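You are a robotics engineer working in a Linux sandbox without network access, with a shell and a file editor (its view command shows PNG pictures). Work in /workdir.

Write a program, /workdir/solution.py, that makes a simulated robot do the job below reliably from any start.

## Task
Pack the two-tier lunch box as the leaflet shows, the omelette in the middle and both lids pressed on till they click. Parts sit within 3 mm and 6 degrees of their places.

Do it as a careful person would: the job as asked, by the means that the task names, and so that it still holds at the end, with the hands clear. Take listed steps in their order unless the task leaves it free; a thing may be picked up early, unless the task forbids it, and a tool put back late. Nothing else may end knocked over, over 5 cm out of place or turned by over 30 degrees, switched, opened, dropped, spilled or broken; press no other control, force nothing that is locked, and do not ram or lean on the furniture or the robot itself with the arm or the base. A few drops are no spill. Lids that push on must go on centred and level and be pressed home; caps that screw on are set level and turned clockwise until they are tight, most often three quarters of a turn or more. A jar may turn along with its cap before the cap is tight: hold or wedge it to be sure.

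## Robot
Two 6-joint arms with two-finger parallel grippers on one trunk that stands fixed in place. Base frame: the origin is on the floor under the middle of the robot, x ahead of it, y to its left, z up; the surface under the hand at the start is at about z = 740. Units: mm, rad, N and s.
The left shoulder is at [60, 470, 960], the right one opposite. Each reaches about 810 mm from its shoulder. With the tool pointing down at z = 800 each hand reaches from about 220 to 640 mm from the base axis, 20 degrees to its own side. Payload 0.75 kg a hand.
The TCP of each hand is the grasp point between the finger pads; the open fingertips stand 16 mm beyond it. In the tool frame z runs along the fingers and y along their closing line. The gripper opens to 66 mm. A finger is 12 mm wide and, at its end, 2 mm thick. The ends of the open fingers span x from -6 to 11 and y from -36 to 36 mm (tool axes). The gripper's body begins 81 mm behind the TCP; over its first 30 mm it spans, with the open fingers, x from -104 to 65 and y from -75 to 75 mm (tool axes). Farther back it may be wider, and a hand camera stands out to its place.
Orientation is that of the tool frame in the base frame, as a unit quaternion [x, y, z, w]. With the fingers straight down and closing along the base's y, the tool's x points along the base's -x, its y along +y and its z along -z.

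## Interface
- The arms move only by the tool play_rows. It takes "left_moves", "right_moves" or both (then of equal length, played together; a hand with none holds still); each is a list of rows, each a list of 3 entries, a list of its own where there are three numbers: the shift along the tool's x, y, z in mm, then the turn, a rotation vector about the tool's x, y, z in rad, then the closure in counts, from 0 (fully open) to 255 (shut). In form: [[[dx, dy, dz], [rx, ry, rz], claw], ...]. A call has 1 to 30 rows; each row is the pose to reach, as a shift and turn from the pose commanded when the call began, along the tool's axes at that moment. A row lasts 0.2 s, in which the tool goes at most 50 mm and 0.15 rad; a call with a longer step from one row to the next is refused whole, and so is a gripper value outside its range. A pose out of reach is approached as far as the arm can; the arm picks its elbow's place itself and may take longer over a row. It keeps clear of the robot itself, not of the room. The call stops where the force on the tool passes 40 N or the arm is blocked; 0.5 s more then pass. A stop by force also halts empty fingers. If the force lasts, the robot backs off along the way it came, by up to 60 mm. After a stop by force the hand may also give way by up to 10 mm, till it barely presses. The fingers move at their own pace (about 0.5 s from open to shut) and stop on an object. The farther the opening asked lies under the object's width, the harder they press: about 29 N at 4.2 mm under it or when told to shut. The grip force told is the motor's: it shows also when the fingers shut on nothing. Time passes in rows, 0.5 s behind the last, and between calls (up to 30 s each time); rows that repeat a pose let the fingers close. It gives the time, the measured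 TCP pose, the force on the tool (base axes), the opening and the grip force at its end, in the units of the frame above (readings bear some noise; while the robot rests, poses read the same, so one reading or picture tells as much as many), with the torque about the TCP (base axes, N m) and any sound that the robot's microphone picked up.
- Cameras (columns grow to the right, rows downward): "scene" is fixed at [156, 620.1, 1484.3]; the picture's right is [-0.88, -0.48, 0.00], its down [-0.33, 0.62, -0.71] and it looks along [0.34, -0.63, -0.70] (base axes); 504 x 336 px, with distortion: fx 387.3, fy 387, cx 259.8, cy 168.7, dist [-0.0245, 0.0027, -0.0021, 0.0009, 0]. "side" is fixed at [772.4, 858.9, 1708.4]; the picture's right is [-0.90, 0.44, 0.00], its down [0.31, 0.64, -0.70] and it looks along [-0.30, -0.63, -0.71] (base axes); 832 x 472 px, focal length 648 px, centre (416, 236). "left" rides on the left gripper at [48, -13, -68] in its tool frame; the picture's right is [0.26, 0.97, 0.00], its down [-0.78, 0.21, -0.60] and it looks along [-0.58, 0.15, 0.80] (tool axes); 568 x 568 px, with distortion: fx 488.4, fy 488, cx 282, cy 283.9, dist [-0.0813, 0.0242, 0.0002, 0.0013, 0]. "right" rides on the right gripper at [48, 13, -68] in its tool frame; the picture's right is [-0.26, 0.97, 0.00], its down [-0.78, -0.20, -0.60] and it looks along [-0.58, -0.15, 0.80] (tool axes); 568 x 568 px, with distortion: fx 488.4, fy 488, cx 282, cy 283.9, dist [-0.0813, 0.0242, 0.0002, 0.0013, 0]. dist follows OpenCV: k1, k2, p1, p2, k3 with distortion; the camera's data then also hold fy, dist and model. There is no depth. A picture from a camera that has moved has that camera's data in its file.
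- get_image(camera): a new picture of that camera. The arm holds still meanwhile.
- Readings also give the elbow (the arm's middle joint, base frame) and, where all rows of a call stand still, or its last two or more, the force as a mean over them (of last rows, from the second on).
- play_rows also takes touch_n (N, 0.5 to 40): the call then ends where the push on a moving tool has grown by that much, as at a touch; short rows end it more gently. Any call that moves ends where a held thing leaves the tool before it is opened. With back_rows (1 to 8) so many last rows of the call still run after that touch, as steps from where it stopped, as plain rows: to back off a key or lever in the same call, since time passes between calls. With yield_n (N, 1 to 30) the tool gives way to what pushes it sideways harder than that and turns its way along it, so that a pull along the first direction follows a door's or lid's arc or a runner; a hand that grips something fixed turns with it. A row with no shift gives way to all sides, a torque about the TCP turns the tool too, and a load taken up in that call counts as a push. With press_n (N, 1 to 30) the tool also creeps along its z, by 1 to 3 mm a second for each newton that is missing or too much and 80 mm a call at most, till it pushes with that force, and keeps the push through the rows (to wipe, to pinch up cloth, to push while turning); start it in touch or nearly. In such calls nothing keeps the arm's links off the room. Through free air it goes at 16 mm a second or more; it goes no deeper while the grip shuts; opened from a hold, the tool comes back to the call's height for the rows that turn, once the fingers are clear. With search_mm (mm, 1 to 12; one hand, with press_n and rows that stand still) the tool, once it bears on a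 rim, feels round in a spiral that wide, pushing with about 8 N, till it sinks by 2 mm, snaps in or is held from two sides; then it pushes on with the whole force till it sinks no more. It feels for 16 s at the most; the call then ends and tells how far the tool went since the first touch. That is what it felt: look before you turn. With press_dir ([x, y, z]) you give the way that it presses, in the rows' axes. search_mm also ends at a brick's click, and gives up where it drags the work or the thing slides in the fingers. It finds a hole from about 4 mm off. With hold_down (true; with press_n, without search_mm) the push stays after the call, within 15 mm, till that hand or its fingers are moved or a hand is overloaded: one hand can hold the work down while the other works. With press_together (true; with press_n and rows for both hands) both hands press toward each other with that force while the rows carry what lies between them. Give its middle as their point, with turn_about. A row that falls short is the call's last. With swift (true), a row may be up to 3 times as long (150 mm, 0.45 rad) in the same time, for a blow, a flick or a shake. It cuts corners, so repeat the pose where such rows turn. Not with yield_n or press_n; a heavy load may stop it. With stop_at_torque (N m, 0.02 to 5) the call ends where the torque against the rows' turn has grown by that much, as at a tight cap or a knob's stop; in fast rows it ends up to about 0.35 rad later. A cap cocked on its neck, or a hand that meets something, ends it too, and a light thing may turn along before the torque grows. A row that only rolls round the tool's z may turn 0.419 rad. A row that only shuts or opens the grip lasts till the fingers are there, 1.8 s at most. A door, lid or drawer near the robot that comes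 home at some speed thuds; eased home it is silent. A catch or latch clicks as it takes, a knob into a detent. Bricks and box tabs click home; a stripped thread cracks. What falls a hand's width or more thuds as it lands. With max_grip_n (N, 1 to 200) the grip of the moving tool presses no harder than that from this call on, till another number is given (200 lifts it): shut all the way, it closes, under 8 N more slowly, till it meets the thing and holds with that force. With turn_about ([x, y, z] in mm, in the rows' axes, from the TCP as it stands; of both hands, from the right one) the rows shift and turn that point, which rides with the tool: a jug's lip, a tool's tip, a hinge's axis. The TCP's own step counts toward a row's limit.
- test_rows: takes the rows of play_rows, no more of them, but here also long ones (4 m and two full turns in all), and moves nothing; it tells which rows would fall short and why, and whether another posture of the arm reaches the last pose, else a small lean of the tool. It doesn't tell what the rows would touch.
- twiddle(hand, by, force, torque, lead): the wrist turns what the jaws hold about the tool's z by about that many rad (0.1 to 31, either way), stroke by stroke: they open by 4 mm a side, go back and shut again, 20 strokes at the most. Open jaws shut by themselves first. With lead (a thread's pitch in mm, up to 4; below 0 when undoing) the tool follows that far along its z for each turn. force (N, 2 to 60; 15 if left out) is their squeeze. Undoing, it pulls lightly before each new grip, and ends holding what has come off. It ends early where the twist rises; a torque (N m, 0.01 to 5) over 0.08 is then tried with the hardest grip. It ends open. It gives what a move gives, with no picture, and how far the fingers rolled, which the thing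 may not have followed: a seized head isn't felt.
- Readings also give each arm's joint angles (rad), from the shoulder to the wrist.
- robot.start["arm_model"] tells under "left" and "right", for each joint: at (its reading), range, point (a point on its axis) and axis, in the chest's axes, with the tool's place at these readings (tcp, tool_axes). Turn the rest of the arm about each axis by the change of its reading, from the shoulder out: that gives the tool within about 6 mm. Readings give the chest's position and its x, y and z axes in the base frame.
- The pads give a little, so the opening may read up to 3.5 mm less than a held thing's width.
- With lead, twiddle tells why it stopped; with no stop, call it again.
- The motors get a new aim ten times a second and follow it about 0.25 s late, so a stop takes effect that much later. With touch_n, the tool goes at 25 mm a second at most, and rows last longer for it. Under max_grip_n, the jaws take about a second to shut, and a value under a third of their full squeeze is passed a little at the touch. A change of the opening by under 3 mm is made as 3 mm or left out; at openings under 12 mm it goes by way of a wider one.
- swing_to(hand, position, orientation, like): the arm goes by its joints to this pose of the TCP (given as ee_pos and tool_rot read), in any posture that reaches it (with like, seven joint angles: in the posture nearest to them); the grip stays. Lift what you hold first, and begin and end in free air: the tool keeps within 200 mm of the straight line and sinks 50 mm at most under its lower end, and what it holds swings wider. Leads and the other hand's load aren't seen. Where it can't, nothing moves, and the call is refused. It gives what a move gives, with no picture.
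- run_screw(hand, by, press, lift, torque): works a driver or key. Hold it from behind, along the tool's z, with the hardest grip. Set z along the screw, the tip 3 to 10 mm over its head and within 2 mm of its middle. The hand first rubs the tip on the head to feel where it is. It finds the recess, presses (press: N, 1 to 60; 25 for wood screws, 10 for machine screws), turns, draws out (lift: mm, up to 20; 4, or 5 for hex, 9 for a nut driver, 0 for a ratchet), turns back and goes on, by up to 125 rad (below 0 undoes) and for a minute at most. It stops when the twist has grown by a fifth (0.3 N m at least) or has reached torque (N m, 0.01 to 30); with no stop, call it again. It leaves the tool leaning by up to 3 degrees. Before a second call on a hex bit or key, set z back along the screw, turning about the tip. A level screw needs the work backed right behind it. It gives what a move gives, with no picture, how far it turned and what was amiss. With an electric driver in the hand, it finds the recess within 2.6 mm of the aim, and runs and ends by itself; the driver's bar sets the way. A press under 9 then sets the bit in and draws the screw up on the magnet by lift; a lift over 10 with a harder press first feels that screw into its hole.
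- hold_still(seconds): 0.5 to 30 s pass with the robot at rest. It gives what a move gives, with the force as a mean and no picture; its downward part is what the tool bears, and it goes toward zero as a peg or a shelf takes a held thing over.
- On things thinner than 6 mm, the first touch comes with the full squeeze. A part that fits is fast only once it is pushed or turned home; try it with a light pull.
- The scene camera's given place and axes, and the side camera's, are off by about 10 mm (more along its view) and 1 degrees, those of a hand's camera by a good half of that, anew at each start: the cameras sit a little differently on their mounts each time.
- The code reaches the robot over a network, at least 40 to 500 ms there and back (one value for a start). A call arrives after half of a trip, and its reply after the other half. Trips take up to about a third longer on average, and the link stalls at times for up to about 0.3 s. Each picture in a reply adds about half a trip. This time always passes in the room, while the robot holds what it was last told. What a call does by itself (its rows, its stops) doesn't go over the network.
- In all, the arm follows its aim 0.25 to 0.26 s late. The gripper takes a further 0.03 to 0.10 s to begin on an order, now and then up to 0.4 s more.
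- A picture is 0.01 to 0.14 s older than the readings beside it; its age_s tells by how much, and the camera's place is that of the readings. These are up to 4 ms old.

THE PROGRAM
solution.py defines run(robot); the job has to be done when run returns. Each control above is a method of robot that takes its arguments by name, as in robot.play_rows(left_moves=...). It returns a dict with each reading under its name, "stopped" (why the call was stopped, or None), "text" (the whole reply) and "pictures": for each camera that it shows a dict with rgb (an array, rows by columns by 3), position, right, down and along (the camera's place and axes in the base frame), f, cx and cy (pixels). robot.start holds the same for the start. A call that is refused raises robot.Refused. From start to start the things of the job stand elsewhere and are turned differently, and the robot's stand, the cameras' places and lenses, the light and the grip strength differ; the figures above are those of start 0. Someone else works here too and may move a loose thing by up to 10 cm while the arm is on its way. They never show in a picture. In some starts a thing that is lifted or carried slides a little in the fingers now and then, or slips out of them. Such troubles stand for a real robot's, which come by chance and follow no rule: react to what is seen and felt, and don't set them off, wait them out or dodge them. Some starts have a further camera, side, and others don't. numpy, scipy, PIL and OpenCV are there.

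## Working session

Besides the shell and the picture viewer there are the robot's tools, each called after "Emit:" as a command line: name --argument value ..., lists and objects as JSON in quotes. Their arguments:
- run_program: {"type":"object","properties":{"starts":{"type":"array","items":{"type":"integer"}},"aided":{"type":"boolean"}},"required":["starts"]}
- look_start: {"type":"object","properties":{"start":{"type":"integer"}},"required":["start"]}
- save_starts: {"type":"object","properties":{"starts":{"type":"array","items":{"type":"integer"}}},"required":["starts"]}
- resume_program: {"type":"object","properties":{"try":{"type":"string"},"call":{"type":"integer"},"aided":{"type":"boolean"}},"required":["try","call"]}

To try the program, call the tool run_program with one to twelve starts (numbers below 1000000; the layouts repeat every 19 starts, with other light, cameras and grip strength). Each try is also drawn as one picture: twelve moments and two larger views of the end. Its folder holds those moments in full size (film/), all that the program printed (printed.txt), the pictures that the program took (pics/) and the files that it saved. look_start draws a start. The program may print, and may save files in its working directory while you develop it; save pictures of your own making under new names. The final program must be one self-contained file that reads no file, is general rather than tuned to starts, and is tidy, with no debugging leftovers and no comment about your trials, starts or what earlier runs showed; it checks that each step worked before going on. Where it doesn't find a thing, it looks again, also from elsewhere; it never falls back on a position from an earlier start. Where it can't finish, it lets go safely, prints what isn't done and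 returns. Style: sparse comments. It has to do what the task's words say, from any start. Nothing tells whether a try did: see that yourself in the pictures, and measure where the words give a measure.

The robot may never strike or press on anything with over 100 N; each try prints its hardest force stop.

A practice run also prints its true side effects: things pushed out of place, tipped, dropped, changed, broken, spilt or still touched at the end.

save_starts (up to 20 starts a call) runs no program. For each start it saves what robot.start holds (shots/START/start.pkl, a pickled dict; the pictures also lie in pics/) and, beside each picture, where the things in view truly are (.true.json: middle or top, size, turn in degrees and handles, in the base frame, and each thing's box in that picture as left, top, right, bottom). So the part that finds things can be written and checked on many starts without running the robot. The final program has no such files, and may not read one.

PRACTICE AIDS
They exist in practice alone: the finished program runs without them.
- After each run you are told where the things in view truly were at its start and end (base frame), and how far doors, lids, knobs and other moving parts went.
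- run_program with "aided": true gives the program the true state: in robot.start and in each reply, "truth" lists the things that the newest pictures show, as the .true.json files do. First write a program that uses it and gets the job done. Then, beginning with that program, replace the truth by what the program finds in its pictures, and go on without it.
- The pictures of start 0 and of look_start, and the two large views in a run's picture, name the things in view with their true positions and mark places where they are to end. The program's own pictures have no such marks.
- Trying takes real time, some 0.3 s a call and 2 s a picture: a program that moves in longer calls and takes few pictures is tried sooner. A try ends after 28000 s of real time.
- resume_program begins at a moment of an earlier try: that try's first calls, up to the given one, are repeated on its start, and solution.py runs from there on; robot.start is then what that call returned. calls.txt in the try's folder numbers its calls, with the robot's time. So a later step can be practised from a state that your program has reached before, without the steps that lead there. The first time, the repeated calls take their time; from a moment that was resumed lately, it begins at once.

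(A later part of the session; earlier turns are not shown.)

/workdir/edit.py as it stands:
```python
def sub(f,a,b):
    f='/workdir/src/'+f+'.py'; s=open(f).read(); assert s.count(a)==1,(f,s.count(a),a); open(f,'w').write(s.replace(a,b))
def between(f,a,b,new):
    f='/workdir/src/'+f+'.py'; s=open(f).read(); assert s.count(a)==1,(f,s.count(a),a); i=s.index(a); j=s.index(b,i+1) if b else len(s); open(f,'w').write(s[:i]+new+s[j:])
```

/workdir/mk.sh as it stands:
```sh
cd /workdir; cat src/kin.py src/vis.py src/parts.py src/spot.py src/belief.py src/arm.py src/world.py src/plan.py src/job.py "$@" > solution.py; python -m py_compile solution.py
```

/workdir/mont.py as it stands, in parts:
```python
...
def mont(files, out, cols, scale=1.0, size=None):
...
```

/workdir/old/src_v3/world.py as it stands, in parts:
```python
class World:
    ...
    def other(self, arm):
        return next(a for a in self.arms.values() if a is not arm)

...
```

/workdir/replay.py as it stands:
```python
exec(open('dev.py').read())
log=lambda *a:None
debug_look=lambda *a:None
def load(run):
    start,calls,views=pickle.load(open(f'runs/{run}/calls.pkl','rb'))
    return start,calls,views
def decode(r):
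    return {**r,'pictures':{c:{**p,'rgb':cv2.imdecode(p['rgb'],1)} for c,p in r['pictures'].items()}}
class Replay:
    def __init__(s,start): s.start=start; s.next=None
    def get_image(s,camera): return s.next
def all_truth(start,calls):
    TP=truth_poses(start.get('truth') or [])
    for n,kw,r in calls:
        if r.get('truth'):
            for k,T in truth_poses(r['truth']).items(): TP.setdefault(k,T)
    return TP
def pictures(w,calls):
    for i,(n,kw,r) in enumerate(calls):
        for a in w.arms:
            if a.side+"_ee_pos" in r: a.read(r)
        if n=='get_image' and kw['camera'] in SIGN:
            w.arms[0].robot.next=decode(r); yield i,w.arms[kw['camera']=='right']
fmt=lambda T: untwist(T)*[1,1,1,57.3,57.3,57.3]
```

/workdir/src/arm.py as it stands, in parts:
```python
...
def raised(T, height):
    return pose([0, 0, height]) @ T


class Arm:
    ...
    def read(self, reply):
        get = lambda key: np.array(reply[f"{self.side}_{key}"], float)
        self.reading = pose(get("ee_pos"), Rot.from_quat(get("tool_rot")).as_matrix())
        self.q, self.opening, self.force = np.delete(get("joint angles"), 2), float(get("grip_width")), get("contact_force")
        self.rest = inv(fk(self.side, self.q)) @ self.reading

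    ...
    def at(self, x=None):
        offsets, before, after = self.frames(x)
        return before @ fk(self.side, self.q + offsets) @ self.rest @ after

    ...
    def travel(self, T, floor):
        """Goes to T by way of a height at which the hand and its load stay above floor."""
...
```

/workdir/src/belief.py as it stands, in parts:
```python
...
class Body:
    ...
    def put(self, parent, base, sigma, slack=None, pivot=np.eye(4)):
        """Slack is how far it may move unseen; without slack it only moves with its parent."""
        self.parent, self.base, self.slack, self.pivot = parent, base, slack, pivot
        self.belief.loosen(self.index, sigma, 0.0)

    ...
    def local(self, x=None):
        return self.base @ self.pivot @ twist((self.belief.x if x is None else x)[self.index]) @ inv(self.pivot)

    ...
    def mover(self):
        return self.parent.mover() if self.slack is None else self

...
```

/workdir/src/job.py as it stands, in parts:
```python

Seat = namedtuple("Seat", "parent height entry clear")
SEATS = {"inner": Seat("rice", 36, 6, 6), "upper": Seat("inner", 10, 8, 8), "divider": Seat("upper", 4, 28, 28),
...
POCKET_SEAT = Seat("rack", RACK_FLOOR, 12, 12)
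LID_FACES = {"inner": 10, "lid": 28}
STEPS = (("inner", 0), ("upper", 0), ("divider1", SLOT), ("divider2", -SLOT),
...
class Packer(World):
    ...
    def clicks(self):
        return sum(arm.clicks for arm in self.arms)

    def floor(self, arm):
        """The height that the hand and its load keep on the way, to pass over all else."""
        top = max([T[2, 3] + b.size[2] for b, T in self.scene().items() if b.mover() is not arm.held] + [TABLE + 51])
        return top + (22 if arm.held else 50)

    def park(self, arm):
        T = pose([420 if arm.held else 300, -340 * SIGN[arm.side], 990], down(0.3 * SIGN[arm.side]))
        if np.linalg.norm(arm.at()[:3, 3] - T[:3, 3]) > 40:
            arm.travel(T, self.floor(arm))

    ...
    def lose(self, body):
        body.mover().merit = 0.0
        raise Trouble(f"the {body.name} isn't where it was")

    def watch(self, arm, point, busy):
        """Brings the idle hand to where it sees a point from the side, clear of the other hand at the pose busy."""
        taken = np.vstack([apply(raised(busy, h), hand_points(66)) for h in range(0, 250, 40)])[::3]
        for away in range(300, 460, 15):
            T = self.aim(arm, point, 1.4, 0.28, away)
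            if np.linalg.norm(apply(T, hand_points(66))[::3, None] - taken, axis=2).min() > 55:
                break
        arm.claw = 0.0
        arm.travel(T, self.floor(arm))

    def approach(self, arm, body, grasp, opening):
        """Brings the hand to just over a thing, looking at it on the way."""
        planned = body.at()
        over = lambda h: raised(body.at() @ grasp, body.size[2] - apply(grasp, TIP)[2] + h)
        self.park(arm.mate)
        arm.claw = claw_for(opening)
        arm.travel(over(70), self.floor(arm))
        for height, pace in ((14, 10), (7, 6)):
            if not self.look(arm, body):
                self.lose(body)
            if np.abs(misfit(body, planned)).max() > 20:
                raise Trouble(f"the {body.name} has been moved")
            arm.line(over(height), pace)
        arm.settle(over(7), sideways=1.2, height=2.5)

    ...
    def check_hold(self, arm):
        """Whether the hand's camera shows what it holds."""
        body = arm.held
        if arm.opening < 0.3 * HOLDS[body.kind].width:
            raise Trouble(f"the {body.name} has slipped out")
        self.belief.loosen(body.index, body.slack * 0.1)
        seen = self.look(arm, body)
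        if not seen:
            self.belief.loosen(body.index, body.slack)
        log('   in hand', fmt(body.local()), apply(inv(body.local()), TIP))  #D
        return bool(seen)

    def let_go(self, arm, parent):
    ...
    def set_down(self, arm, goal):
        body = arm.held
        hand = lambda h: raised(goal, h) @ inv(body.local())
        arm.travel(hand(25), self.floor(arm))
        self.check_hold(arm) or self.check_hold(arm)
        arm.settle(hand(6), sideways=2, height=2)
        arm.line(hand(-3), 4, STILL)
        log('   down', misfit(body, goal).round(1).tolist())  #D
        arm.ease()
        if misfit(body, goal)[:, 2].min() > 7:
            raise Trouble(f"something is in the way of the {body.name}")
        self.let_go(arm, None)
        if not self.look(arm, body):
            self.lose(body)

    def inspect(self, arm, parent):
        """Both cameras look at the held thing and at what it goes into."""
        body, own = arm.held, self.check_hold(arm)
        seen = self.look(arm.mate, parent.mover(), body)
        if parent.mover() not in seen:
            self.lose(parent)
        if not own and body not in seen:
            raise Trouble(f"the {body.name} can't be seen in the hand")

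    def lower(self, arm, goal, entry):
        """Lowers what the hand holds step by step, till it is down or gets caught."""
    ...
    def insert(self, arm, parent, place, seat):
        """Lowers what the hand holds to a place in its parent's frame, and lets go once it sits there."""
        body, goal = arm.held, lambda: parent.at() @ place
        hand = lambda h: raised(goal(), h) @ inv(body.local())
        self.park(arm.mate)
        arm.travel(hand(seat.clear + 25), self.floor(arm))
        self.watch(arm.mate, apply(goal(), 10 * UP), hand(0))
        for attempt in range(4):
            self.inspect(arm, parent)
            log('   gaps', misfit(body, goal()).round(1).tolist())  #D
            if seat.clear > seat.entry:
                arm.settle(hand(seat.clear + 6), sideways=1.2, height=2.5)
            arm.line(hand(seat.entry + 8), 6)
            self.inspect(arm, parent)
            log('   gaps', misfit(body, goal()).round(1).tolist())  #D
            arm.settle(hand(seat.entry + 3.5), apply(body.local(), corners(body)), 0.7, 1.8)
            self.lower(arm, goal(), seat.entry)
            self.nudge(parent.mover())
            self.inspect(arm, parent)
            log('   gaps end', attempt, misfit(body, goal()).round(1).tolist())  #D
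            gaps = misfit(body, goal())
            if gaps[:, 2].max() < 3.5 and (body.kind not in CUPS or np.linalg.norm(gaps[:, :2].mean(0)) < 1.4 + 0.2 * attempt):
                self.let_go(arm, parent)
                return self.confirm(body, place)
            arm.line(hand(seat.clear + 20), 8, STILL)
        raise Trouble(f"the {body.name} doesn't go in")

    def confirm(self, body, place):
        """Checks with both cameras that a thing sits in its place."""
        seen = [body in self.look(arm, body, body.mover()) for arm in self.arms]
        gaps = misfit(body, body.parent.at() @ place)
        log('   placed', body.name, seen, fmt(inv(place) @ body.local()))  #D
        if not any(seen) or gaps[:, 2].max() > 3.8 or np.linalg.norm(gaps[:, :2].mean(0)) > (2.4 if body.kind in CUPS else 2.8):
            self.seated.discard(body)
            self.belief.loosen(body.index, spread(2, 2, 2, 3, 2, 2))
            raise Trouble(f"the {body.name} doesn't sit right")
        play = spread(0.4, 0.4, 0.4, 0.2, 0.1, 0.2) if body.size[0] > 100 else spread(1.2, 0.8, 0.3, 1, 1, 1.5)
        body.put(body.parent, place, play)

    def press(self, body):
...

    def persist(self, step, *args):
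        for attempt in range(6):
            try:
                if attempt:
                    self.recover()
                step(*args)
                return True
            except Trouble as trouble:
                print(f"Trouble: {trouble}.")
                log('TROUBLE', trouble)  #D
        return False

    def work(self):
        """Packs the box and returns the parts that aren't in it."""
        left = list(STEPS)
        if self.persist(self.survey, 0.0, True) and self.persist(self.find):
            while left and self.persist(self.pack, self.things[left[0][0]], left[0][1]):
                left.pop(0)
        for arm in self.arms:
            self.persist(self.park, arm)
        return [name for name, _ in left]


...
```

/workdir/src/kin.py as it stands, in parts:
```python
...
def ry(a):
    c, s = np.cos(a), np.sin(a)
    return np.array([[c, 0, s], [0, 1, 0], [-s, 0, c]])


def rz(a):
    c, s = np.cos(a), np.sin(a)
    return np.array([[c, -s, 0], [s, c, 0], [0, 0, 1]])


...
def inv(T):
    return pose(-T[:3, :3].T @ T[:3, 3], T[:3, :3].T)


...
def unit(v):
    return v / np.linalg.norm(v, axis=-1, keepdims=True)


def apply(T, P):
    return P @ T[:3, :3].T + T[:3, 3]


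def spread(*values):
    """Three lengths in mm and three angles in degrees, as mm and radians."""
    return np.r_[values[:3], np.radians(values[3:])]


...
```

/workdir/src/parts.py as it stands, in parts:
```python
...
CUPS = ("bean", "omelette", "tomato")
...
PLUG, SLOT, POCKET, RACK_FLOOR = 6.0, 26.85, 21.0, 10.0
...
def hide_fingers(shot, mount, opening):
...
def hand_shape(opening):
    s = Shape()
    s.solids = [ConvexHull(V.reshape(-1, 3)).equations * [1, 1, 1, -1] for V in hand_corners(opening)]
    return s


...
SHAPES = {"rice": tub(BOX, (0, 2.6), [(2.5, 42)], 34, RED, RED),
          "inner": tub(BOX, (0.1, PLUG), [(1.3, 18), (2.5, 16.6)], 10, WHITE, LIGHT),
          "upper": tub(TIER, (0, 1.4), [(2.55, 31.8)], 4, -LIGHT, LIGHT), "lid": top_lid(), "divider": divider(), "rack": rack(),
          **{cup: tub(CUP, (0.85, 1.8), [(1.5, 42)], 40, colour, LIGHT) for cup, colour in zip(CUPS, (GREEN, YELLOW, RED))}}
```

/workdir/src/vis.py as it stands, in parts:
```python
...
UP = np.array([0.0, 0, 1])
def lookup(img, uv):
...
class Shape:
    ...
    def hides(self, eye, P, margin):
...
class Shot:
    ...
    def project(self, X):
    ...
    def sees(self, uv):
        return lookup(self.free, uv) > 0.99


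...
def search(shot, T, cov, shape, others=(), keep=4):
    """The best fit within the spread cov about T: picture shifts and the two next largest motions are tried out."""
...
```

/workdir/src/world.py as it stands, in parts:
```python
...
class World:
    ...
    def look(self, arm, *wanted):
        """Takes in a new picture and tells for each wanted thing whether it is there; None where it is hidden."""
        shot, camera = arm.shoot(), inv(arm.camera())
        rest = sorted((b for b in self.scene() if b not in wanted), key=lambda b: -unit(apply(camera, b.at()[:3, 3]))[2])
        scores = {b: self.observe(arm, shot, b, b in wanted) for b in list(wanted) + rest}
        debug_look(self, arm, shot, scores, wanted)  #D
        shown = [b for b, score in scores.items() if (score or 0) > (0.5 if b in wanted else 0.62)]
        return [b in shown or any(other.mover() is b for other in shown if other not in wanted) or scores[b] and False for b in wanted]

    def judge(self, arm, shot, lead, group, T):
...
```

```bash
cd /workdir && python - <<'E'
from edit import *
sub('world','''        return [b in shown or any(other.mover() is b for other in shown if other not in wanted) or scores[b] and False for b in wanted]
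''','''        shown += [b.mover() for b in shown]
        return [None if scores[b] is None and b not in shown else b in shown for b in wanted]
''')
sub('job','''    def watch(self''','''    def expect(self, arm, body):
        if not self.look(arm, body)[0]:
            self.lose(body)

    def watch(self''')
sub('job','''            if not self.look(arm, body):
                self.lose(body)
            if np.abs''','''            self.expect(arm, body)
            if np.abs''')
sub('job','''        self.let_go(arm, None)
        if not self.look(arm, body):
            self.lose(body)
''','''        self.let_go(arm, None)
        self.expect(arm, body)
''')
sub('job','''                if not self.look(arm, body):
                    self.lose(body)
''','''                self.expect(arm, body)
''')
sub('job','''        """Whether the hand's camera shows what it holds."""''','''        """Whether the hand's camera shows what it holds; None where it is hidden."""''')
sub('job','''        seen = self.look(arm, body)
        if not seen:
''','''        seen, = self.look(arm, body)
        if seen is False:
''')
sub('job','''        return bool(seen)''','''        return seen''')
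sub('job','''        seen = self.look(arm.mate, parent.mover(), body)
        if parent.mover() not in seen:
            self.lose(parent)
        if not own and body not in seen:
''','''        there, seen = self.look(arm.mate, parent.mover(), body)
        if not there:
            self.lose(parent)
        if False in (own, seen) and True not in (own, seen):
''')
sub('job','''[body in self.look(arm, body, body.mover()) for arm in self.arms]''','''[self.look(arm, body, body.mover())[0] for arm in self.arms]''')
# 3: rack play, giving up
between('job','''Seat = namedtuple''','''LID_FACES''','''Seat = namedtuple("Seat", "parent height entry clear play")
SEATS = {"inner": Seat("rice", 36, 6, 6, 2.8), "upper": Seat("inner", 10, 8, 8, 2.8), "divider": Seat("upper", 4, 28, 28, 2.8),
         "lid": Seat("upper", 25, 7, 24, 2.8), **{cup: Seat("upper", 4, 28, 41, 2.4) for cup in CUPS}}
POCKET_SEAT = Seat("rack", RACK_FLOOR, 12, 12, 6)
''')
sub('job','''                return self.confirm(body, place)''','''                return self.confirm(body, place, seat)''')
sub('job','''        self.confirm(body, place)
        if self.clicks()''','''        self.confirm(body, place, SEATS[body.kind])
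        if self.clicks()''')
sub('job','''    def confirm(self, body, place):''','''    def confirm(self, body, place, seat):''')
sub('job','''> (2.4 if body.kind in CUPS else 2.8):''','''> seat.play:''')
sub('job','''        play = spread(0.4, 0.4, 0.4, 0.2, 0.1, 0.2) if body.size[0] > 100 else spread(1.2, 0.8, 0.3, 1, 1, 1.5)
        body.put(body.parent, place, play)
''','''        if seat is not POCKET_SEAT:
            body.put(body.parent, place, spread(0.4, 0.4, 0.4, 0.2, 0.1, 0.2) if body.size[0] > 100 else spread(1.2, 0.8, 0.3, 1, 1, 1.5))
''')
sub('job','''    def persist(self''','''    def retire(self, arm):
        """Lets go of whatever the hand still holds, as low over its old place as it will go, and clears the table."""
        if arm.held:
            parent, place = arm.held.home
            goal = parent.at() @ place if parent else place
            arm.travel(raised(goal, 35) @ inv(arm.held.local()), self.floor(arm))
            self.lower(arm, goal, 30)
            self.let_go(arm, None)
        self.park(arm)

    def persist(self''')
sub('job','''            self.persist(self.park, arm)''','''            self.persist(self.retire, arm)''')
E
sh mk.sh src/dbg.py; cat dev.py; sed -n 1,40p zoom.py; ls runs/013_start61 | tail -32 | tr '\n' ' '; grep -n "spot\|TROUBLE" runs/013_start61/log.txt | tail -30 | cut -c1-150
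```

```text
import sys,pickle,glob,json,time,os
for _f in ('kin','vis','parts','spot','belief','arm','world'): exec(compile(open(f'/workdir/src/{_f}.py').read(),_f+'.py','exec'))
from mont import mont
np.set_printoptions(precision=2,suppress=True,linewidth=200)
TNAMES={'rice tier':'rice','upper tier':'upper','inner lid':'inner','lunch box lid':'lid','bean cup':'bean','omelette cup':'omelette','tomato cup':'tomato','divider':'divider','divider rack':'rack'}
def truth_poses(things):
    out={}
    for t in things:
        if t["name"] in TNAMES:
            n=TNAMES[t['name']]; k=n+('2' if n in out else '')
            out[k]=pose([*t['centre'][:2],t['foot_top_z'][0]],rz(np.radians(t['yaw']+(90 if n=='divider' else 0))))
    return out
def tool(r,h): return pose(r[h+'_ee_pos'], Rot.from_quat(r[h+'_tool_rot']).as_matrix())
def draw(shot,items,scale=1,im=None,gamma=.7):
    if im is None: im=cv2.resize((255*(shot.rgb[...,::-1]/255)**gamma).astype(np.uint8),None,fx=scale,fy=scale,interpolation=cv2.INTER_CUBIC)
    for T,shape,others in items:
        e=trace(shot,T,shape,others)
        if not len(e.uv): continue
        d,s=steps(shot,e,3); s=(s*np.exp(-.5*(d/1.2)**2)).max(1)
        for u,s in zip(e.uv,s): cv2.circle(im,tuple(((u+.5)*scale*16-8).round().astype(int)),12,(255,255,0) if s>.4 else (255,0,255),-1,cv2.LINE_AA,4)
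    return im
exec(open('replay.py').read())
run=sys.argv[1]; start,calls,views=load(run); ims=[]; name=sys.argv[2]; scale=float(sys.argv[3]); half=int(sys.argv[4])
for n in map(int,sys.argv[5:]):
    _,side,cam,mount,op,P,mate,mop=next(v for v in views if v[0]==n)
    shot=Shot(decode(calls[n-1][2])['pictures'][side]); hide_fingers(shot,mount,op)
    sh=lambda k:SHAPES[k.rstrip('12')]
    items=[(inv(cam)@T,sh(k),[(inv(T2)@cam,sh(k2)) for k2,T2 in P.items() if k2!=k]+[(inv(mate)@cam,hand_shape(mop))]) for k,T in P.items()]
    im=draw(shot,items,scale); c=shot.project(apply(inv(cam)@P[name],np.array([0,0,SIZE[name.rstrip('12')][2]*.7])))*scale
    im=cv2.getRectSubPix(im,(2*half,2*half),tuple(map(float,c))); cv2.putText(im,str(n),(5,20),0,.7,(0,255,255),2); ims.append(im)
mont(ims,'v/a.png',min(len(ims),3 if half<300 else 2))
ov_0472.jpg ov_0474.jpg ov_0477.jpg ov_0479.jpg ov_0481.jpg ov_0483.jpg ov_0486.jpg ov_0488.jpg ov_0490.jpg ov_0492.jpg ov_0496.jpg ov_0498.jpg ov_0501.jpg ov_0504.jpg ov_0506.jpg ov_0508.jpg ov_0510.jpg ov_0513.jpg ov_0515.jpg ov_0517.jpg ov_0519.jpg ov_0522.jpg ov_0524.jpg ov_0526.jpg ov_0528.jpg ov_0531.jpg ov_0533.jpg ov_0535.jpg ov_0537.jpg pics printed.txt solution.py 341:[400]    spot omelette [ 413. -114.   90.] 0.94 0.00 0.44 172
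343:[402]    spot omelette [ 410. -114.   90.] 0.88 0.00 0.57 176
345:[402] TROUBLE can't find the omelette
347:[408]    spot omelette [ 404. -117.  108.] 0.83 0.00 0.57 144
353:[420]    spot omelette [ 416. -120.   90.] 0.83 0.00 0.42 131
355:[423]    spot omelette [ 410. -120.   48.] 0.91 0.00 0.37 188
358:[427]    spot omelette [ 413. -120.   90.] 0.90 0.00 0.37 148
360:[429]    spot omelette [ 413. -114.   90.] 0.97 0.00 0.39 186
365:[438]    spot omelette [ 416. -120.  126.] 0.82 0.00 0.40 139
369:[445]    spot omelette [ 413. -114.   90.] 0.95 0.00 0.42 171
371:[447]    spot omelette [ 413. -114.   90.] 0.88 0.00 0.57 176
373:[447] TROUBLE can't find the omelette
375:[453]    spot omelette [ 404. -117.  114.] 0.82 0.00 0.56 142
381:[465]    spot omelette [ 416. -120.   90.] 0.83 0.00 0.40 132
383:[468]    spot omelette [ 407. -123.   60.] 0.92 0.00 0.38 188
386:[472]    spot omelette [ 413. -120.   90.] 0.90 0.00 0.37 149
388:[474]    spot omelette [ 410. -117.   90.] 0.97 0.00 0.39 186
393:[483]    spot omelette [ 416. -120.  126.] 0.82 0.00 0.40 139
397:[490]    spot omelette [ 413. -114.   90.] 0.94 0.00 0.45 168
399:[492]    spot omelette [ 413. -117.   90.] 0.89 0.00 0.56 175
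401:[492] TROUBLE can't find the omelette
403:[498]    spot omelette [ 404. -117.  108.] 0.83 0.00 0.57 143
409:[510]    spot omelette [ 416. -117.   90.] 0.82 0.00 0.42 127
411:[513]    spot omelette [ 410. -120.   60.] 0.92 0.00 0.38 188
414:[517]    spot omelette [ 413. -120.   90.] 0.90 0.00 0.37 151
416:[519]    spot omelette [ 410. -117.   90.] 0.97 0.00 0.40 186
421:[528]    spot omelette [ 416. -120.  126.] 0.81 0.00 0.40 138
425:[535]    spot omelette [ 413. -114.   90.] 0.95 0.00 0.44 170
427:[537]    spot omelette [ 410. -114.   90.] 0.88 0.00 0.58 176
429:[537] TROUBLE can't find the omelette
```

Emit:
run_program --starts '[71,72,73,74,75,76,77,78]'

```text
start 71: the program ran to its end; ended at 832 s after 434 calls; force stops 0; side effects: none; picture: runs/014_start71/film.png
truly, at the start (base frame, mm): rice tier middle [361.0, 74.0, 761.0], turned -153.0 degrees; upper tier middle [524.0, 98.0, 756.0], turned 93.0 degrees; divider middle [300.0, 368.0, 770.0], turned 176.0 degrees; divider middle [297.0, 326.0, 770.0], turned 176.0 degrees; bean cup middle [486.0, -146.0, 761.0], turned -126.0 degrees; omelette cup middle [343.0, 231.0, 761.0], turned 50.0 degrees; tomato cup middle [346.0, -155.0, 761.0], turned -9.0 degrees; inner lid middle [487.0, 290.0, 749.0], turned -14.0 degrees; lunch box lid middle [501.0, -48.0, 754.0], turned 177.0 degrees; divider rack middle [298.0, 347.0, 751.0], turned -94.0 degrees; filter spout middle [325.0, 528.0, 811.0], turned -90.0 degrees; leaflet middle [722.0, 111.0, 873.0], turned -96.0 degrees
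truly, at the end (base frame, mm): rice tier middle [281.0, -3.0, 761.0], turned 90.0 degrees; upper tier middle [282.0, -3.0, 802.0], turned 90.0 degrees; divider middle [282.0, 24.0, 811.0], turned -180.0 degrees; divider middle [282.0, -30.0, 811.0], turned -180.0 degrees; bean cup middle [283.0, -55.0, 811.0], turned -90.0 degrees; omelette cup middle [282.0, -4.0, 811.0], turned 0.0 degrees; tomato cup middle [281.0, 51.0, 811.0], turned 0.0 degrees; inner lid middle [281.0, -3.0, 785.0], turned -90.0 degrees; lunch box lid middle [282.0, -3.0, 825.0], turned 90.0 degrees; divider rack middle [301.0, 344.0, 751.0], turned -93.0 degrees; filter spout middle [325.0, 528.0, 811.0], turned -90.0 degrees; brass flame ring middle [365.0, -530.0, 747.0], turned 90.0 degrees; spout stand middle [325.0, 575.0, 753.0], turned -90.0 degrees; cartridge stopper middle [325.0, 615.0, 771.0], turned 90.0 degrees; filter housing middle [500.0, 575.0, 805.0], turned 90.0 degrees; burner head middle [365.0, -625.0, 755.0], turned 90.0 degrees
The lunch box is packed.

start 72: the program ran to its end; ended at 816 s after 467 calls; force stops 0; side effects: none; picture: runs/014_start72/film.png
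truly, at the start (base frame, mm): rice tier middle [463.0, 95.0, 761.0], turned -3.0 degrees; upper tier middle [598.0, 308.0, 756.0], turned 175.0 degrees; divider middle [455.0, 269.0, 770.0], turned 155.0 degrees; divider middle [437.0, 231.0, 770.0], turned 155.0 degrees; bean cup middle [366.0, -118.0, 761.0], turned -115.0 degrees; omelette cup middle [507.0, -118.0, 761.0], turned 109.0 degrees; tomato cup middle [515.0, -238.0, 761.0], turned -43.0 degrees; inner lid middle [640.0, 92.0, 749.0], turned -98.0 degrees; lunch box lid middle [624.0, -113.0, 754.0], turned -89.0 degrees; divider rack middle [446.0, 250.0, 751.0], turned -115.0 degrees; filter spout middle [425.0, 428.0, 811.0], turned -90.0 degrees; spout stand middle [425.0, 475.0, 753.0], turned -90.0 degrees; cartridge stopper middle [425.0, 515.0, 771.0], turned 90.0 degrees; filter housing middle [600.0, 475.0, 805.0], turned 90.0 degrees
truly, at the end (base frame, mm): rice tier middle [356.0, 33.0, 761.0], turned -90.0 degrees; upper tier middle [356.0, 33.0, 802.0], turned 90.0 degrees; divider middle [357.0, 60.0, 811.0], turned 180.0 degrees; divider middle [356.0, 6.0, 811.0], turned 180.0 degrees; bean cup middle [357.0, -21.0, 811.0], turned -90.0 degrees; omelette cup middle [357.0, 34.0, 811.0], turned 180.0 degrees; tomato cup middle [356.0, 87.0, 811.0], turned 0.0 degrees; inner lid middle [356.0, 33.0, 785.0], turned 90.0 degrees; lunch box lid middle [356.0, 33.0, 825.0], turned -90.0 degrees; filter spout middle [425.0, 428.0, 811.0], turned -90.0 degrees; divider rack middle [446.0, 249.0, 751.0], turned -114.0 degrees; spout stand middle [425.0, 475.0, 753.0], turned -90.0 degrees; cartridge stopper middle [425.0, 515.0, 771.0], turned 90.0 degrees; filter housing middle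 [600.0, 475.0, 805.0], turned 90.0 degrees; brass flame ring middle [465.0, -630.0, 747.0], turned 90.0 degrees
The lunch box is packed.

start 73: the program ran to its end; ended at 755 s after 404 calls; force stops 0; side effects: none; picture: runs/014_start73/film.png
truly, at the start (base frame, mm): rice tier middle [525.0, 30.0, 761.0], turned 27.0 degrees; upper tier middle [539.0, 287.0, 756.0], turned 31.0 degrees; divider middle [328.0, 237.0, 770.0], turned 176.0 degrees; divider middle [325.0, 195.0, 770.0], turned 176.0 degrees; bean cup middle [302.0, -66.0, 761.0], turned -79.0 degrees; omelette cup middle [369.0, -68.0, 761.0], turned -169.0 degrees; tomato cup middle [427.0, -155.0, 761.0], turned 148.0 degrees; inner lid middle [502.0, 147.0, 749.0], turned -175.0 degrees; lunch box lid middle [526.0, -199.0, 754.0], turned -104.0 degrees; divider rack middle [327.0, 216.0, 751.0], turned -94.0 degrees; filter spout middle [375.0, 428.0, 811.0], turned -90.0 degrees; spout stand middle [375.0, 475.0, 753.0], turned -90.0 degrees
truly, at the end (base frame, mm): rice tier middle [365.0, 38.0, 761.0], turned 1.0 degrees; upper tier middle [366.0, 38.0, 802.0], turned 1.0 degrees; divider middle [339.0, 37.0, 811.0], turned 91.0 degrees; divider middle [393.0, 39.0, 811.0], turned 91.0 degrees; bean cup middle [419.0, 39.0, 811.0], turned -89.0 degrees; omelette cup middle [367.0, 38.0, 811.0], turned -179.0 degrees; tomato cup middle [313.0, 37.0, 811.0], turned 91.0 degrees; inner lid middle [365.0, 38.0, 785.0], turned -179.0 degrees; lunch box lid middle [366.0, 37.0, 826.0], turned -179.0 degrees; filter spout middle [375.0, 428.0, 811.0], turned -90.0 degrees; divider rack middle [329.0, 213.0, 751.0], turned -93.0 degrees; spout stand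 middle [375.0, 475.0, 753.0], turned -90.0 degrees; cartridge stopper middle [375.0, 515.0, 771.0], turned 90.0 degrees; filter housing middle [550.0, 475.0, 805.0], turned 90.0 degrees; brass flame ring middle [415.0, -630.0, 747.0], turned 90.0 degrees; water filter base middle [504.0, 660.0, 769.0], turned -90.0 degrees
The lunch box is packed.

start 74: the program ran to its end; ended at 715 s after 404 calls; force stops 0; side effects: none; picture: runs/014_start74/film.png
truly, at the start (base frame, mm): rice tier middle [526.0, 18.0, 761.0], turned -12.0 degrees; upper tier middle [608.0, 324.0, 756.0], turned -117.0 degrees; divider middle [324.0, 202.0, 770.0], turned -147.0 degrees; divider middle [347.0, 167.0, 770.0], turned -147.0 degrees; bean cup middle [303.0, -39.0, 761.0], turned 149.0 degrees; omelette cup middle [362.0, -270.0, 761.0], turned -4.0 degrees; tomato cup middle [290.0, -225.0, 761.0], turned 109.0 degrees; inner lid middle [510.0, 121.0, 749.0], turned 174.0 degrees; lunch box lid middle [435.0, -134.0, 754.0], turned -121.0 degrees; divider rack middle [335.0, 185.0, 751.0], turned -57.0 degrees; filter spout middle [375.0, 428.0, 811.0], turned -90.0 degrees
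truly, at the end (base frame, mm): rice tier middle [369.0, 30.0, 761.0], turned -44.0 degrees; upper tier middle [370.0, 30.0, 802.0], turned -44.0 degrees; divider middle [350.0, 49.0, 811.0], turned -134.0 degrees; divider middle [389.0, 11.0, 811.0], turned -134.0 degrees; bean cup middle [331.0, 67.0, 811.0], turned -134.0 degrees; omelette cup middle [370.0, 30.0, 811.0], turned 46.0 degrees; tomato cup middle [407.0, -7.0, 811.0], turned -134.0 degrees; inner lid middle [369.0, 30.0, 785.0], turned 136.0 degrees; lunch box lid middle [370.0, 30.0, 825.0], turned -44.0 degrees; filter spout middle [375.0, 428.0, 811.0], turned -90.0 degrees; spout stand middle [375.0, 475.0, 753.0], turned -90.0 degrees; cartridge stopper middle [375.0, 515.0, 771.0], turned 90.0 degrees; divider rack middle [337.0, 181.0, 751.0], turned -56.0 degrees; filter housing middle [550.0, 475.0, 805.0], turned 90.0 degrees; brass flame ring middle [415.0, -630.0, 747.0], turned 90.0 degrees; water filter base middle [504.0, 660.0, 769.0], turned -90.0 degrees
Trouble: the tomato isn't where it was.
The lunch box is packed.

start 75: the program ran to its end; ended at 800 s after 462 calls; force stops 0; side effects: none; picture: runs/014_start75/film.png
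truly, at the start (base frame, mm): rice tier middle [499.0, -49.0, 761.0], turned 86.0 degrees; upper tier middle [520.0, 316.0, 756.0], turned -120.0 degrees; divider middle [337.0, 162.0, 770.0], turned 163.0 degrees; divider middle [325.0, 121.0, 770.0], turned 163.0 degrees; bean cup middle [420.0, -15.0, 761.0], turned -19.0 degrees; omelette cup middle [315.0, -107.0, 761.0], turned 177.0 degrees; tomato cup middle [315.0, -14.0, 761.0], turned 133.0 degrees; inner lid middle [523.0, 132.0, 749.0], turned 19.0 degrees; lunch box lid middle [367.0, -212.0, 754.0], turned 6.0 degrees; divider rack middle [331.0, 141.0, 751.0], turned -107.0 degrees
truly, at the end (base frame, mm): rice tier middle [307.0, -28.0, 761.0], turned 89.0 degrees; upper tier middle [307.0, -28.0, 802.0], turned -91.0 degrees; divider middle [307.0, -55.0, 811.0], turned 179.0 degrees; divider middle [308.0, -1.0, 811.0], turned 179.0 degrees; bean cup middle [308.0, 24.0, 811.0], turned -1.0 degrees; omelette cup middle [308.0, -29.0, 811.0], turned 179.0 degrees; tomato cup middle [307.0, -82.0, 811.0], turned 89.0 degrees; inner lid middle [307.0, -28.0, 785.0], turned -91.0 degrees; lunch box lid middle [307.0, -28.0, 825.0], turned 89.0 degrees; filter spout middle [375.0, 428.0, 811.0], turned -90.0 degrees; spout stand middle [375.0, 475.0, 753.0], turned -90.0 degrees; cartridge stopper middle [375.0, 515.0, 771.0], turned 90.0 degrees; divider rack middle [333.0, 140.0, 751.0], turned -107.0 degrees; filter housing middle [550.0, 475.0, 805.0], turned 90.0 degrees; brass flame ring middle [415.0, -630.0, 747.0], turned 90.0 degrees; water filter base middle [504.0, 660.0, 769.0], turned -90.0 degrees
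Trouble: the tomato isn't where it was.
The lunch box is packed.

start 76: the program ran to its end; ended at 702 s after 409 calls; force stops 0; side effects: none; picture: runs/014_start76/film.png
truly, at the start (base frame, mm): rice tier middle [552.0, -45.0, 761.0], turned -129.0 degrees; upper tier middle [523.0, 299.0, 756.0], turned 74.0 degrees; divider middle [377.0, 281.0, 770.0], turned 177.0 degrees; divider middle [375.0, 239.0, 770.0], turned 177.0 degrees; bean cup middle [400.0, -12.0, 761.0], turned -163.0 degrees; omelette cup middle [365.0, -127.0, 761.0], turned 177.0 degrees; tomato cup middle [568.0, -193.0, 761.0], turned -32.0 degrees; inner lid middle [495.0, 104.0, 749.0], turned 176.0 degrees; lunch box lid middle [434.0, -307.0, 754.0], turned 134.0 degrees; divider rack middle [376.0, 260.0, 751.0], turned -93.0 degrees; filter spout middle [375.0, 428.0, 811.0], turned -90.0 degrees
truly, at the end (base frame, mm): rice tier middle [308.0, 16.0, 761.0], turned -90.0 degrees; upper tier middle [308.0, 17.0, 802.0], turned 90.0 degrees; divider middle [308.0, 44.0, 811.0], turned 180.0 degrees; divider middle [308.0, -10.0, 811.0], turned 180.0 degrees; bean cup middle [309.0, 69.0, 811.0], turned 90.0 degrees; omelette cup middle [308.0, 17.0, 811.0], turned 180.0 degrees; tomato cup middle [309.0, -37.0, 811.0], turned -1.0 degrees; inner lid middle [308.0, 16.0, 785.0], turned 90.0 degrees; lunch box lid middle [308.0, 17.0, 825.0], turned 90.0 degrees; filter spout middle [375.0, 428.0, 811.0], turned -90.0 degrees; divider rack middle [377.0, 257.0, 751.0], turned -92.0 degrees; spout stand middle [375.0, 475.0, 753.0], turned -90.0 degrees; cartridge stopper middle [375.0, 515.0, 771.0], turned 90.0 degrees; filter housing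 middle [550.0, 475.0, 805.0], turned 90.0 degrees; brass flame ring middle [415.0, -630.0, 747.0], turned 90.0 degrees; water filter base middle [504.0, 660.0, 769.0], turned -90.0 degrees
Trouble: the rice isn't where it was.
The lunch box is packed.

start 77: the program ran to its end; ended at 1012 s after 492 calls; force stops 0; side effects: none; picture: runs/014_start77/film.png
truly, at the start (base frame, mm): rice tier middle [517.0, -118.0, 761.0], turned 83.0 degrees; upper tier middle [434.0, 225.0, 756.0], turned -165.0 degrees; divider middle [307.0, 33.0, 770.0], turned 173.0 degrees; divider middle [302.0, -8.0, 770.0], turned 173.0 degrees; bean cup middle [395.0, -164.0, 761.0], turned 64.0 degrees; omelette cup middle [239.0, -274.0, 761.0], turned 48.0 degrees; tomato cup middle [409.0, -35.0, 761.0], turned -139.0 degrees; inner lid middle [440.0, 107.0, 749.0], turned -174.0 degrees; lunch box lid middle [384.0, -318.0, 754.0], turned -136.0 degrees; divider rack middle [305.0, 12.0, 751.0], turned -97.0 degrees; filter spout middle [325.0, 328.0, 811.0], turned -90.0 degrees; filter housing middle [500.0, 375.0, 805.0], turned 90.0 degrees; spout stand middle [325.0, 375.0, 753.0], turned -90.0 degrees; leaflet middle [716.0, -138.0, 873.0], turned -95.0 degrees; cartridge stopper middle [325.0, 415.0, 771.0], turned 90.0 degrees
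truly, at the end (base frame, mm): rice tier middle [398.0, 6.0, 761.0], turned 75.0 degrees; upper tier middle [399.0, 6.0, 802.0], turned 75.0 degrees; divider middle [406.0, 32.0, 811.0], turned 165.0 degrees; divider middle [392.0, -20.0, 811.0], turned 165.0 degrees; bean cup middle [385.0, -46.0, 811.0], turned 75.0 degrees; omelette cup middle [400.0, 7.0, 811.0], turned 75.0 degrees; tomato cup middle [413.0, 56.0, 811.0], turned 165.0 degrees; inner lid middle [398.0, 6.0, 785.0], turned 75.0 degrees; lunch box lid middle [399.0, 6.0, 826.0], turned -105.0 degrees; filter spout middle [325.0, 328.0, 811.0], turned -90.0 degrees; cartridge stopper middle [325.0, 415.0, 771.0], turned 90.0 degrees; spout stand middle [325.0, 375.0, 753.0], turned -90.0 degrees; filter housing middle [500.0, 375.0, 805.0], turned 90.0 degrees; water filter base middle [454.0, 560.0, 769.0], turned -90.0 degrees; divider rack middle [305.0, 11.0, 751.0], turned -97.0 degrees
Trouble: the rice isn't where it was.
The lunch box is packed.

start 78: the program ran to its end; ended at 956 s after 554 calls; force stops 0; side effects: none; picture: runs/014_start78/film.png
truly, at the start (base frame, mm): rice tier middle [552.0, -133.0, 761.0], turned -48.0 degrees; upper tier middle [562.0, 240.0, 756.0], turned 101.0 degrees; divider middle [410.0, 165.0, 770.0], turned -151.0 degrees; divider middle [430.0, 128.0, 770.0], turned -151.0 degrees; bean cup middle [689.0, -284.0, 761.0], turned 158.0 degrees; omelette cup middle [526.0, 19.0, 761.0], turned -8.0 degrees; tomato cup middle [403.0, -109.0, 761.0], turned 24.0 degrees; inner lid middle [621.0, 100.0, 749.0], turned 178.0 degrees; lunch box lid middle [471.0, -272.0, 754.0], turned 3.0 degrees; divider rack middle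 [420.0, 147.0, 751.0], turned -61.0 degrees; filter spout middle [475.0, 378.0, 811.0], turned -90.0 degrees
truly, at the end (base frame, mm): rice tier middle [380.0, -11.0, 761.0], turned -90.0 degrees; upper tier middle [380.0, -10.0, 802.0], turned 90.0 degrees; divider middle [380.0, 16.0, 811.0], turned -180.0 degrees; divider middle [380.0, -38.0, 811.0], turned -180.0 degrees; bean cup middle [380.0, -64.0, 811.0], turned -90.0 degrees; omelette cup middle [381.0, -11.0, 811.0], turned -90.0 degrees; tomato cup middle [381.0, 43.0, 811.0], turned 90.0 degrees; inner lid middle [380.0, -11.0, 785.0], turned 90.0 degrees; lunch box lid middle [380.0, -10.0, 825.0], turned 90.0 degrees; filter spout middle [475.0, 378.0, 811.0], turned -90.0 degrees; cartridge stopper middle [475.0, 465.0, 771.0], turned 90.0 degrees; spout stand middle [475.0, 425.0, 753.0], turned -90.0 degrees; divider rack middle [421.0, 146.0, 751.0], turned -61.0 degrees; filter housing middle [650.0, 425.0, 805.0], turned 90.0 degrees
Trouble: the tomato isn't where it was.
The lunch box is packed.
```

```bash
cd /workdir && cat > t_top.py <<'E'
exec(open('replay.py').read())
run=sys.argv[1]; P=np.array(eval(sys.argv[2]),float); lo,hi=int(sys.argv[3]),int(sys.argv[4])
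start,calls,views=load(run); ims=[]
for n,side,cam,mount,op,S,mate,mop in views:
    if lo<=n<=hi:
        shot=Shot(decode(calls[n-1][2])['pictures'][side]); X=apply(inv(cam),P); c=shot.project(X)
        if X[2]>50 and (c>30).all() and (c<538).all():
            raw=decode(calls[n-1][2])['pictures'][side]['rgb'][...,::-1]
            im=cv2.resize(cv2.getRectSubPix(np.ascontiguousarray(raw),(110,110),tuple(map(float,c))),(330,330),interpolation=cv2.INTER_CUBIC)
            im=(255*(im/255)**.7).astype(np.uint8)
            cv2.putText(im,f'{n} {side[0]} {X[2]:.0f}',(5,20),0,.6,(0,255,255),2); ims.append(im)
print(len(ims)); mont(ims[:12],'v/a.png',4)
E
python t_top.py 013_start61 "[418,-111,762]" 311 402; cp v/a.png v/b.png; python t_top.py 012_start50 "[468,-214,762]" 257 310; python - <<'E'
import pickle
for run in ('013_start61','012_start50'):
    start,calls,views=pickle.load(open(f'/workdir/runs/{run}/calls.pkl','rb'))
    print([t for n,kw,r in calls[-60:] for t in r.get('truth') or [] if 'omel' in t['name']][-1])
E
```

```text
22
14
{'name': 'omelette cup', 'centre': [418.0, -111.0, 762.0], 'size': [44.0, 44.0, 42.0], 'yaw': -89.0, 'tilt': 88, 'foot_top_z': [739.0, 785.0]}
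{'name': 'omelette cup', 'centre': [468.0, -214.0, 762.0], 'size': [44.0, 44.0, 42.0], 'yaw': 69.0, 'tilt': 88, 'foot_top_z': [739.0, 785.0]}
```

View /workdir/v/b.png

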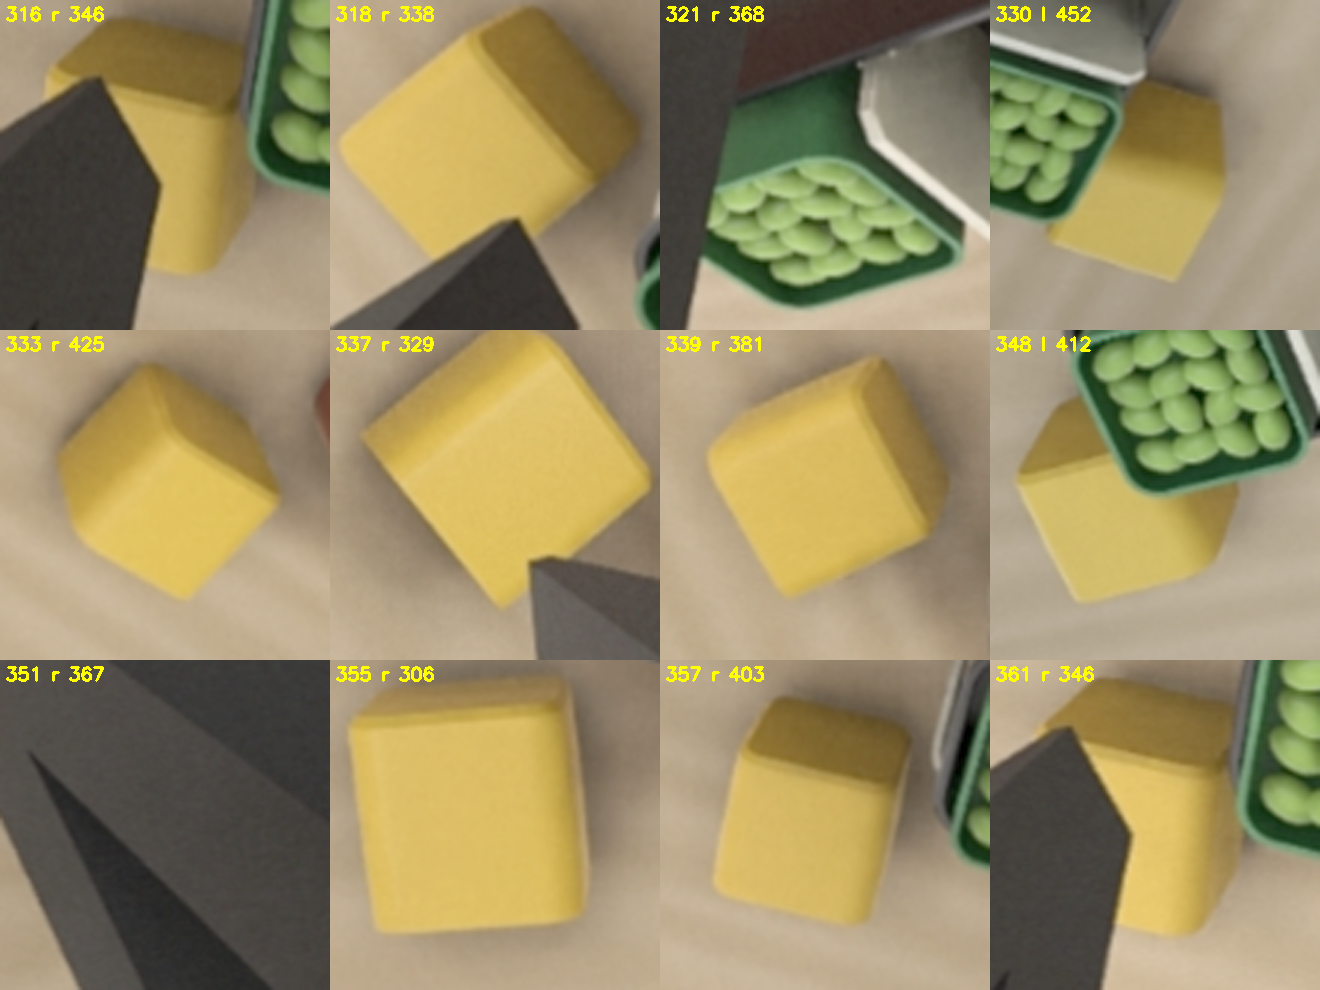

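View /workdir/v/a.png

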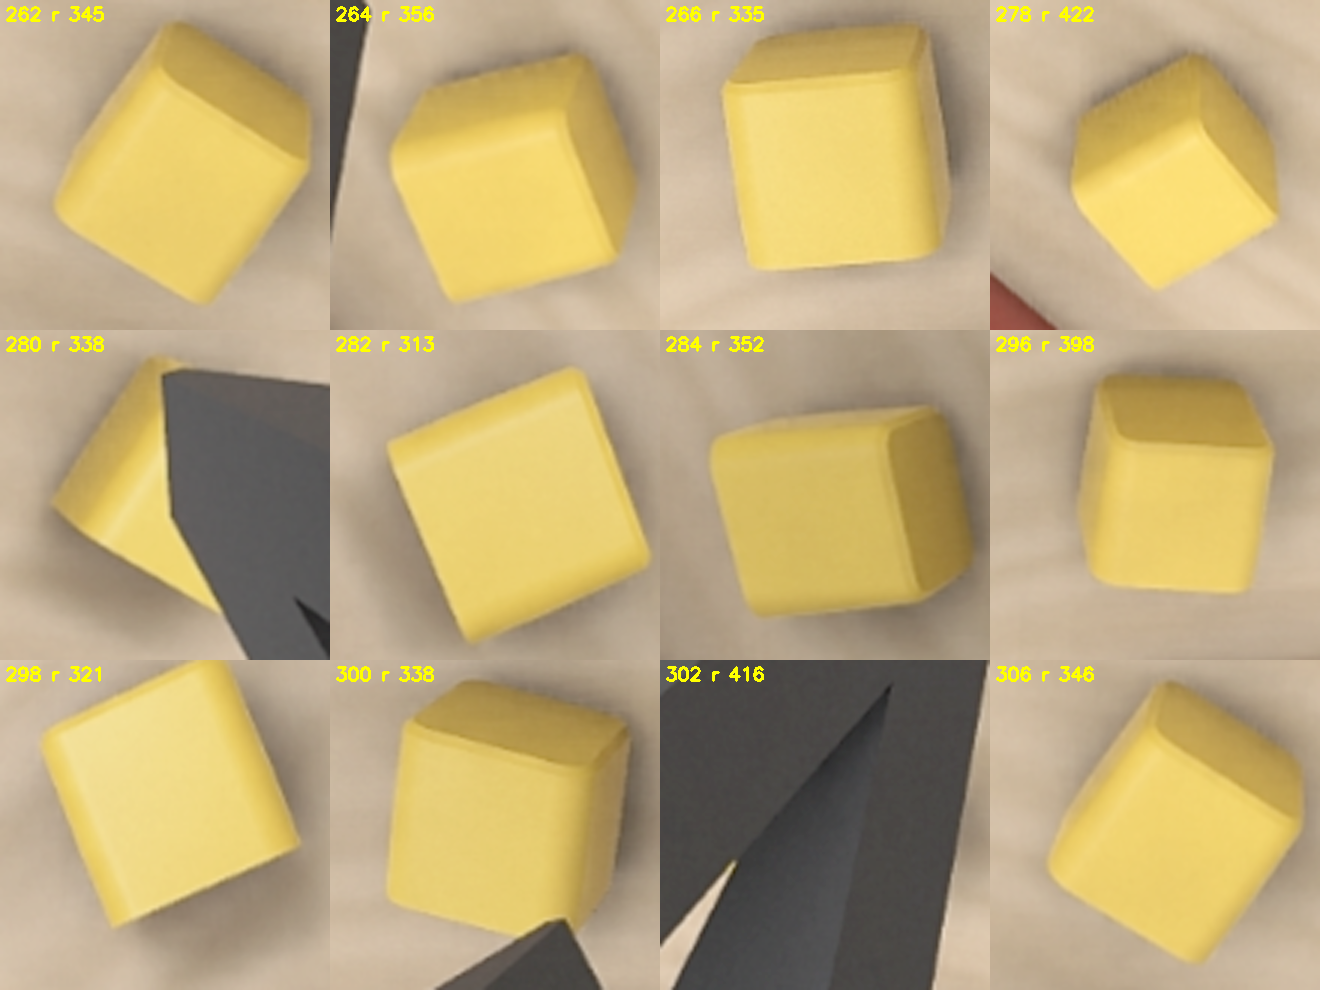

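```bash
cd /workdir && export OMP_NUM_THREADS=1 OPENBLAS_NUM_THREADS=1 && cat > t_grain.py <<'E'
exec(open('replay.py').read())
import collections
G=np.stack(np.meshgrid(*[np.linspace(-14,14,12)]*2,[21.]),-1).reshape(-1,3)
FACES=[np.eye(3)]+[rz(k*np.pi/2)@ry(np.pi/2) for k in range(4)]
def grain(shot,T,R,others):
    X=apply(T,G@R.T+21*UP); n=T[:3,:3]@R[:,2]; c=-(unit(X.mean(0))@n)
    uv=shot.project(X); ok=shot.sees(uv)&(X[:,2]>15)
    for back,o in others: ok&=~o.hides(back[:3,3],apply(back,X),3)
    if c<0.25 or ok.mean()<0.7: return None
    L=np.log(lookup(shot.rgb,uv[ok])+10).mean(1); A=G[ok]
    r=L-A@np.linalg.lstsq(A,L,rcond=None)[0]
    return np.median(np.abs(r)),r.std(),c,X[:,2].mean()
res=collections.defaultdict(list)
for run in sys.argv[1:]:
    start,calls,views=load(run)
    for n,side,cam,mount,op,P,mate,mop in views[6:60]:
        shot=Shot(decode(calls[n-1][2])['pictures'][side]); hide_fingers(shot,mount,op)
        sh=lambda k:SHAPES[k.rstrip('12')]
        for k in CUPS:
            if k in P and abs(P[k][2,3]-740)<1:
                others=[(inv(T2)@cam,sh(k2)) for k2,T2 in P.items() if k2!=k]+[(inv(mate)@cam,hand_shape(mop))]
                m=search(shot,inv(cam)@P[k],np.diag(spread(2,2,2,1,1,2)**2),sh(k),others)
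                if m.score<.6: continue
                for i,R in enumerate(FACES):
                    g=grain(shot,m.pose,R,others)
                    if g: res[k,i>0].append(g)
np.set_printoptions(precision=3)
for k,v in sorted(res.items()):
    v=np.array(v); print(k,len(v),'mad',np.percentile(v[:,0],[0,2,10,50,90,98,100]),'std',np.percentile(v[:,1],[0,2,10,50,90,98,100]))
E
python t_grain.py 014_start7{1,2,3,4,5,6,7,8} 013_start6{0,2,4,5,6}
```

```text
('bean', False) 172 mad [0.079 0.091 0.129 0.198 0.263 0.358 0.405] std [0.13  0.139 0.201 0.318 0.41  0.51  0.547]
('bean', True) 242 mad [0.006 0.007 0.009 0.013 0.019 0.023 0.025] std [0.011 0.012 0.015 0.02  0.03  0.036 0.037]
('omelette', False) 128 mad [0.086 0.088 0.092 0.135 0.164 0.176 0.23 ] std [0.123 0.126 0.155 0.241 0.297 0.341 0.406]
('omelette', True) 217 mad [0.006 0.008 0.01  0.012 0.02  0.023 0.026] std [0.011 0.013 0.015 0.019 0.028 0.032 0.044]
('tomato', False) 173 mad [0.12  0.136 0.155 0.195 0.256 0.299 0.335] std [0.219 0.237 0.257 0.289 0.332 0.376 0.418]
('tomato', True) 254 mad [0.007 0.008 0.009 0.011 0.015 0.017 0.018] std [0.011 0.013 0.014 0.018 0.022 0.024 0.027]
```

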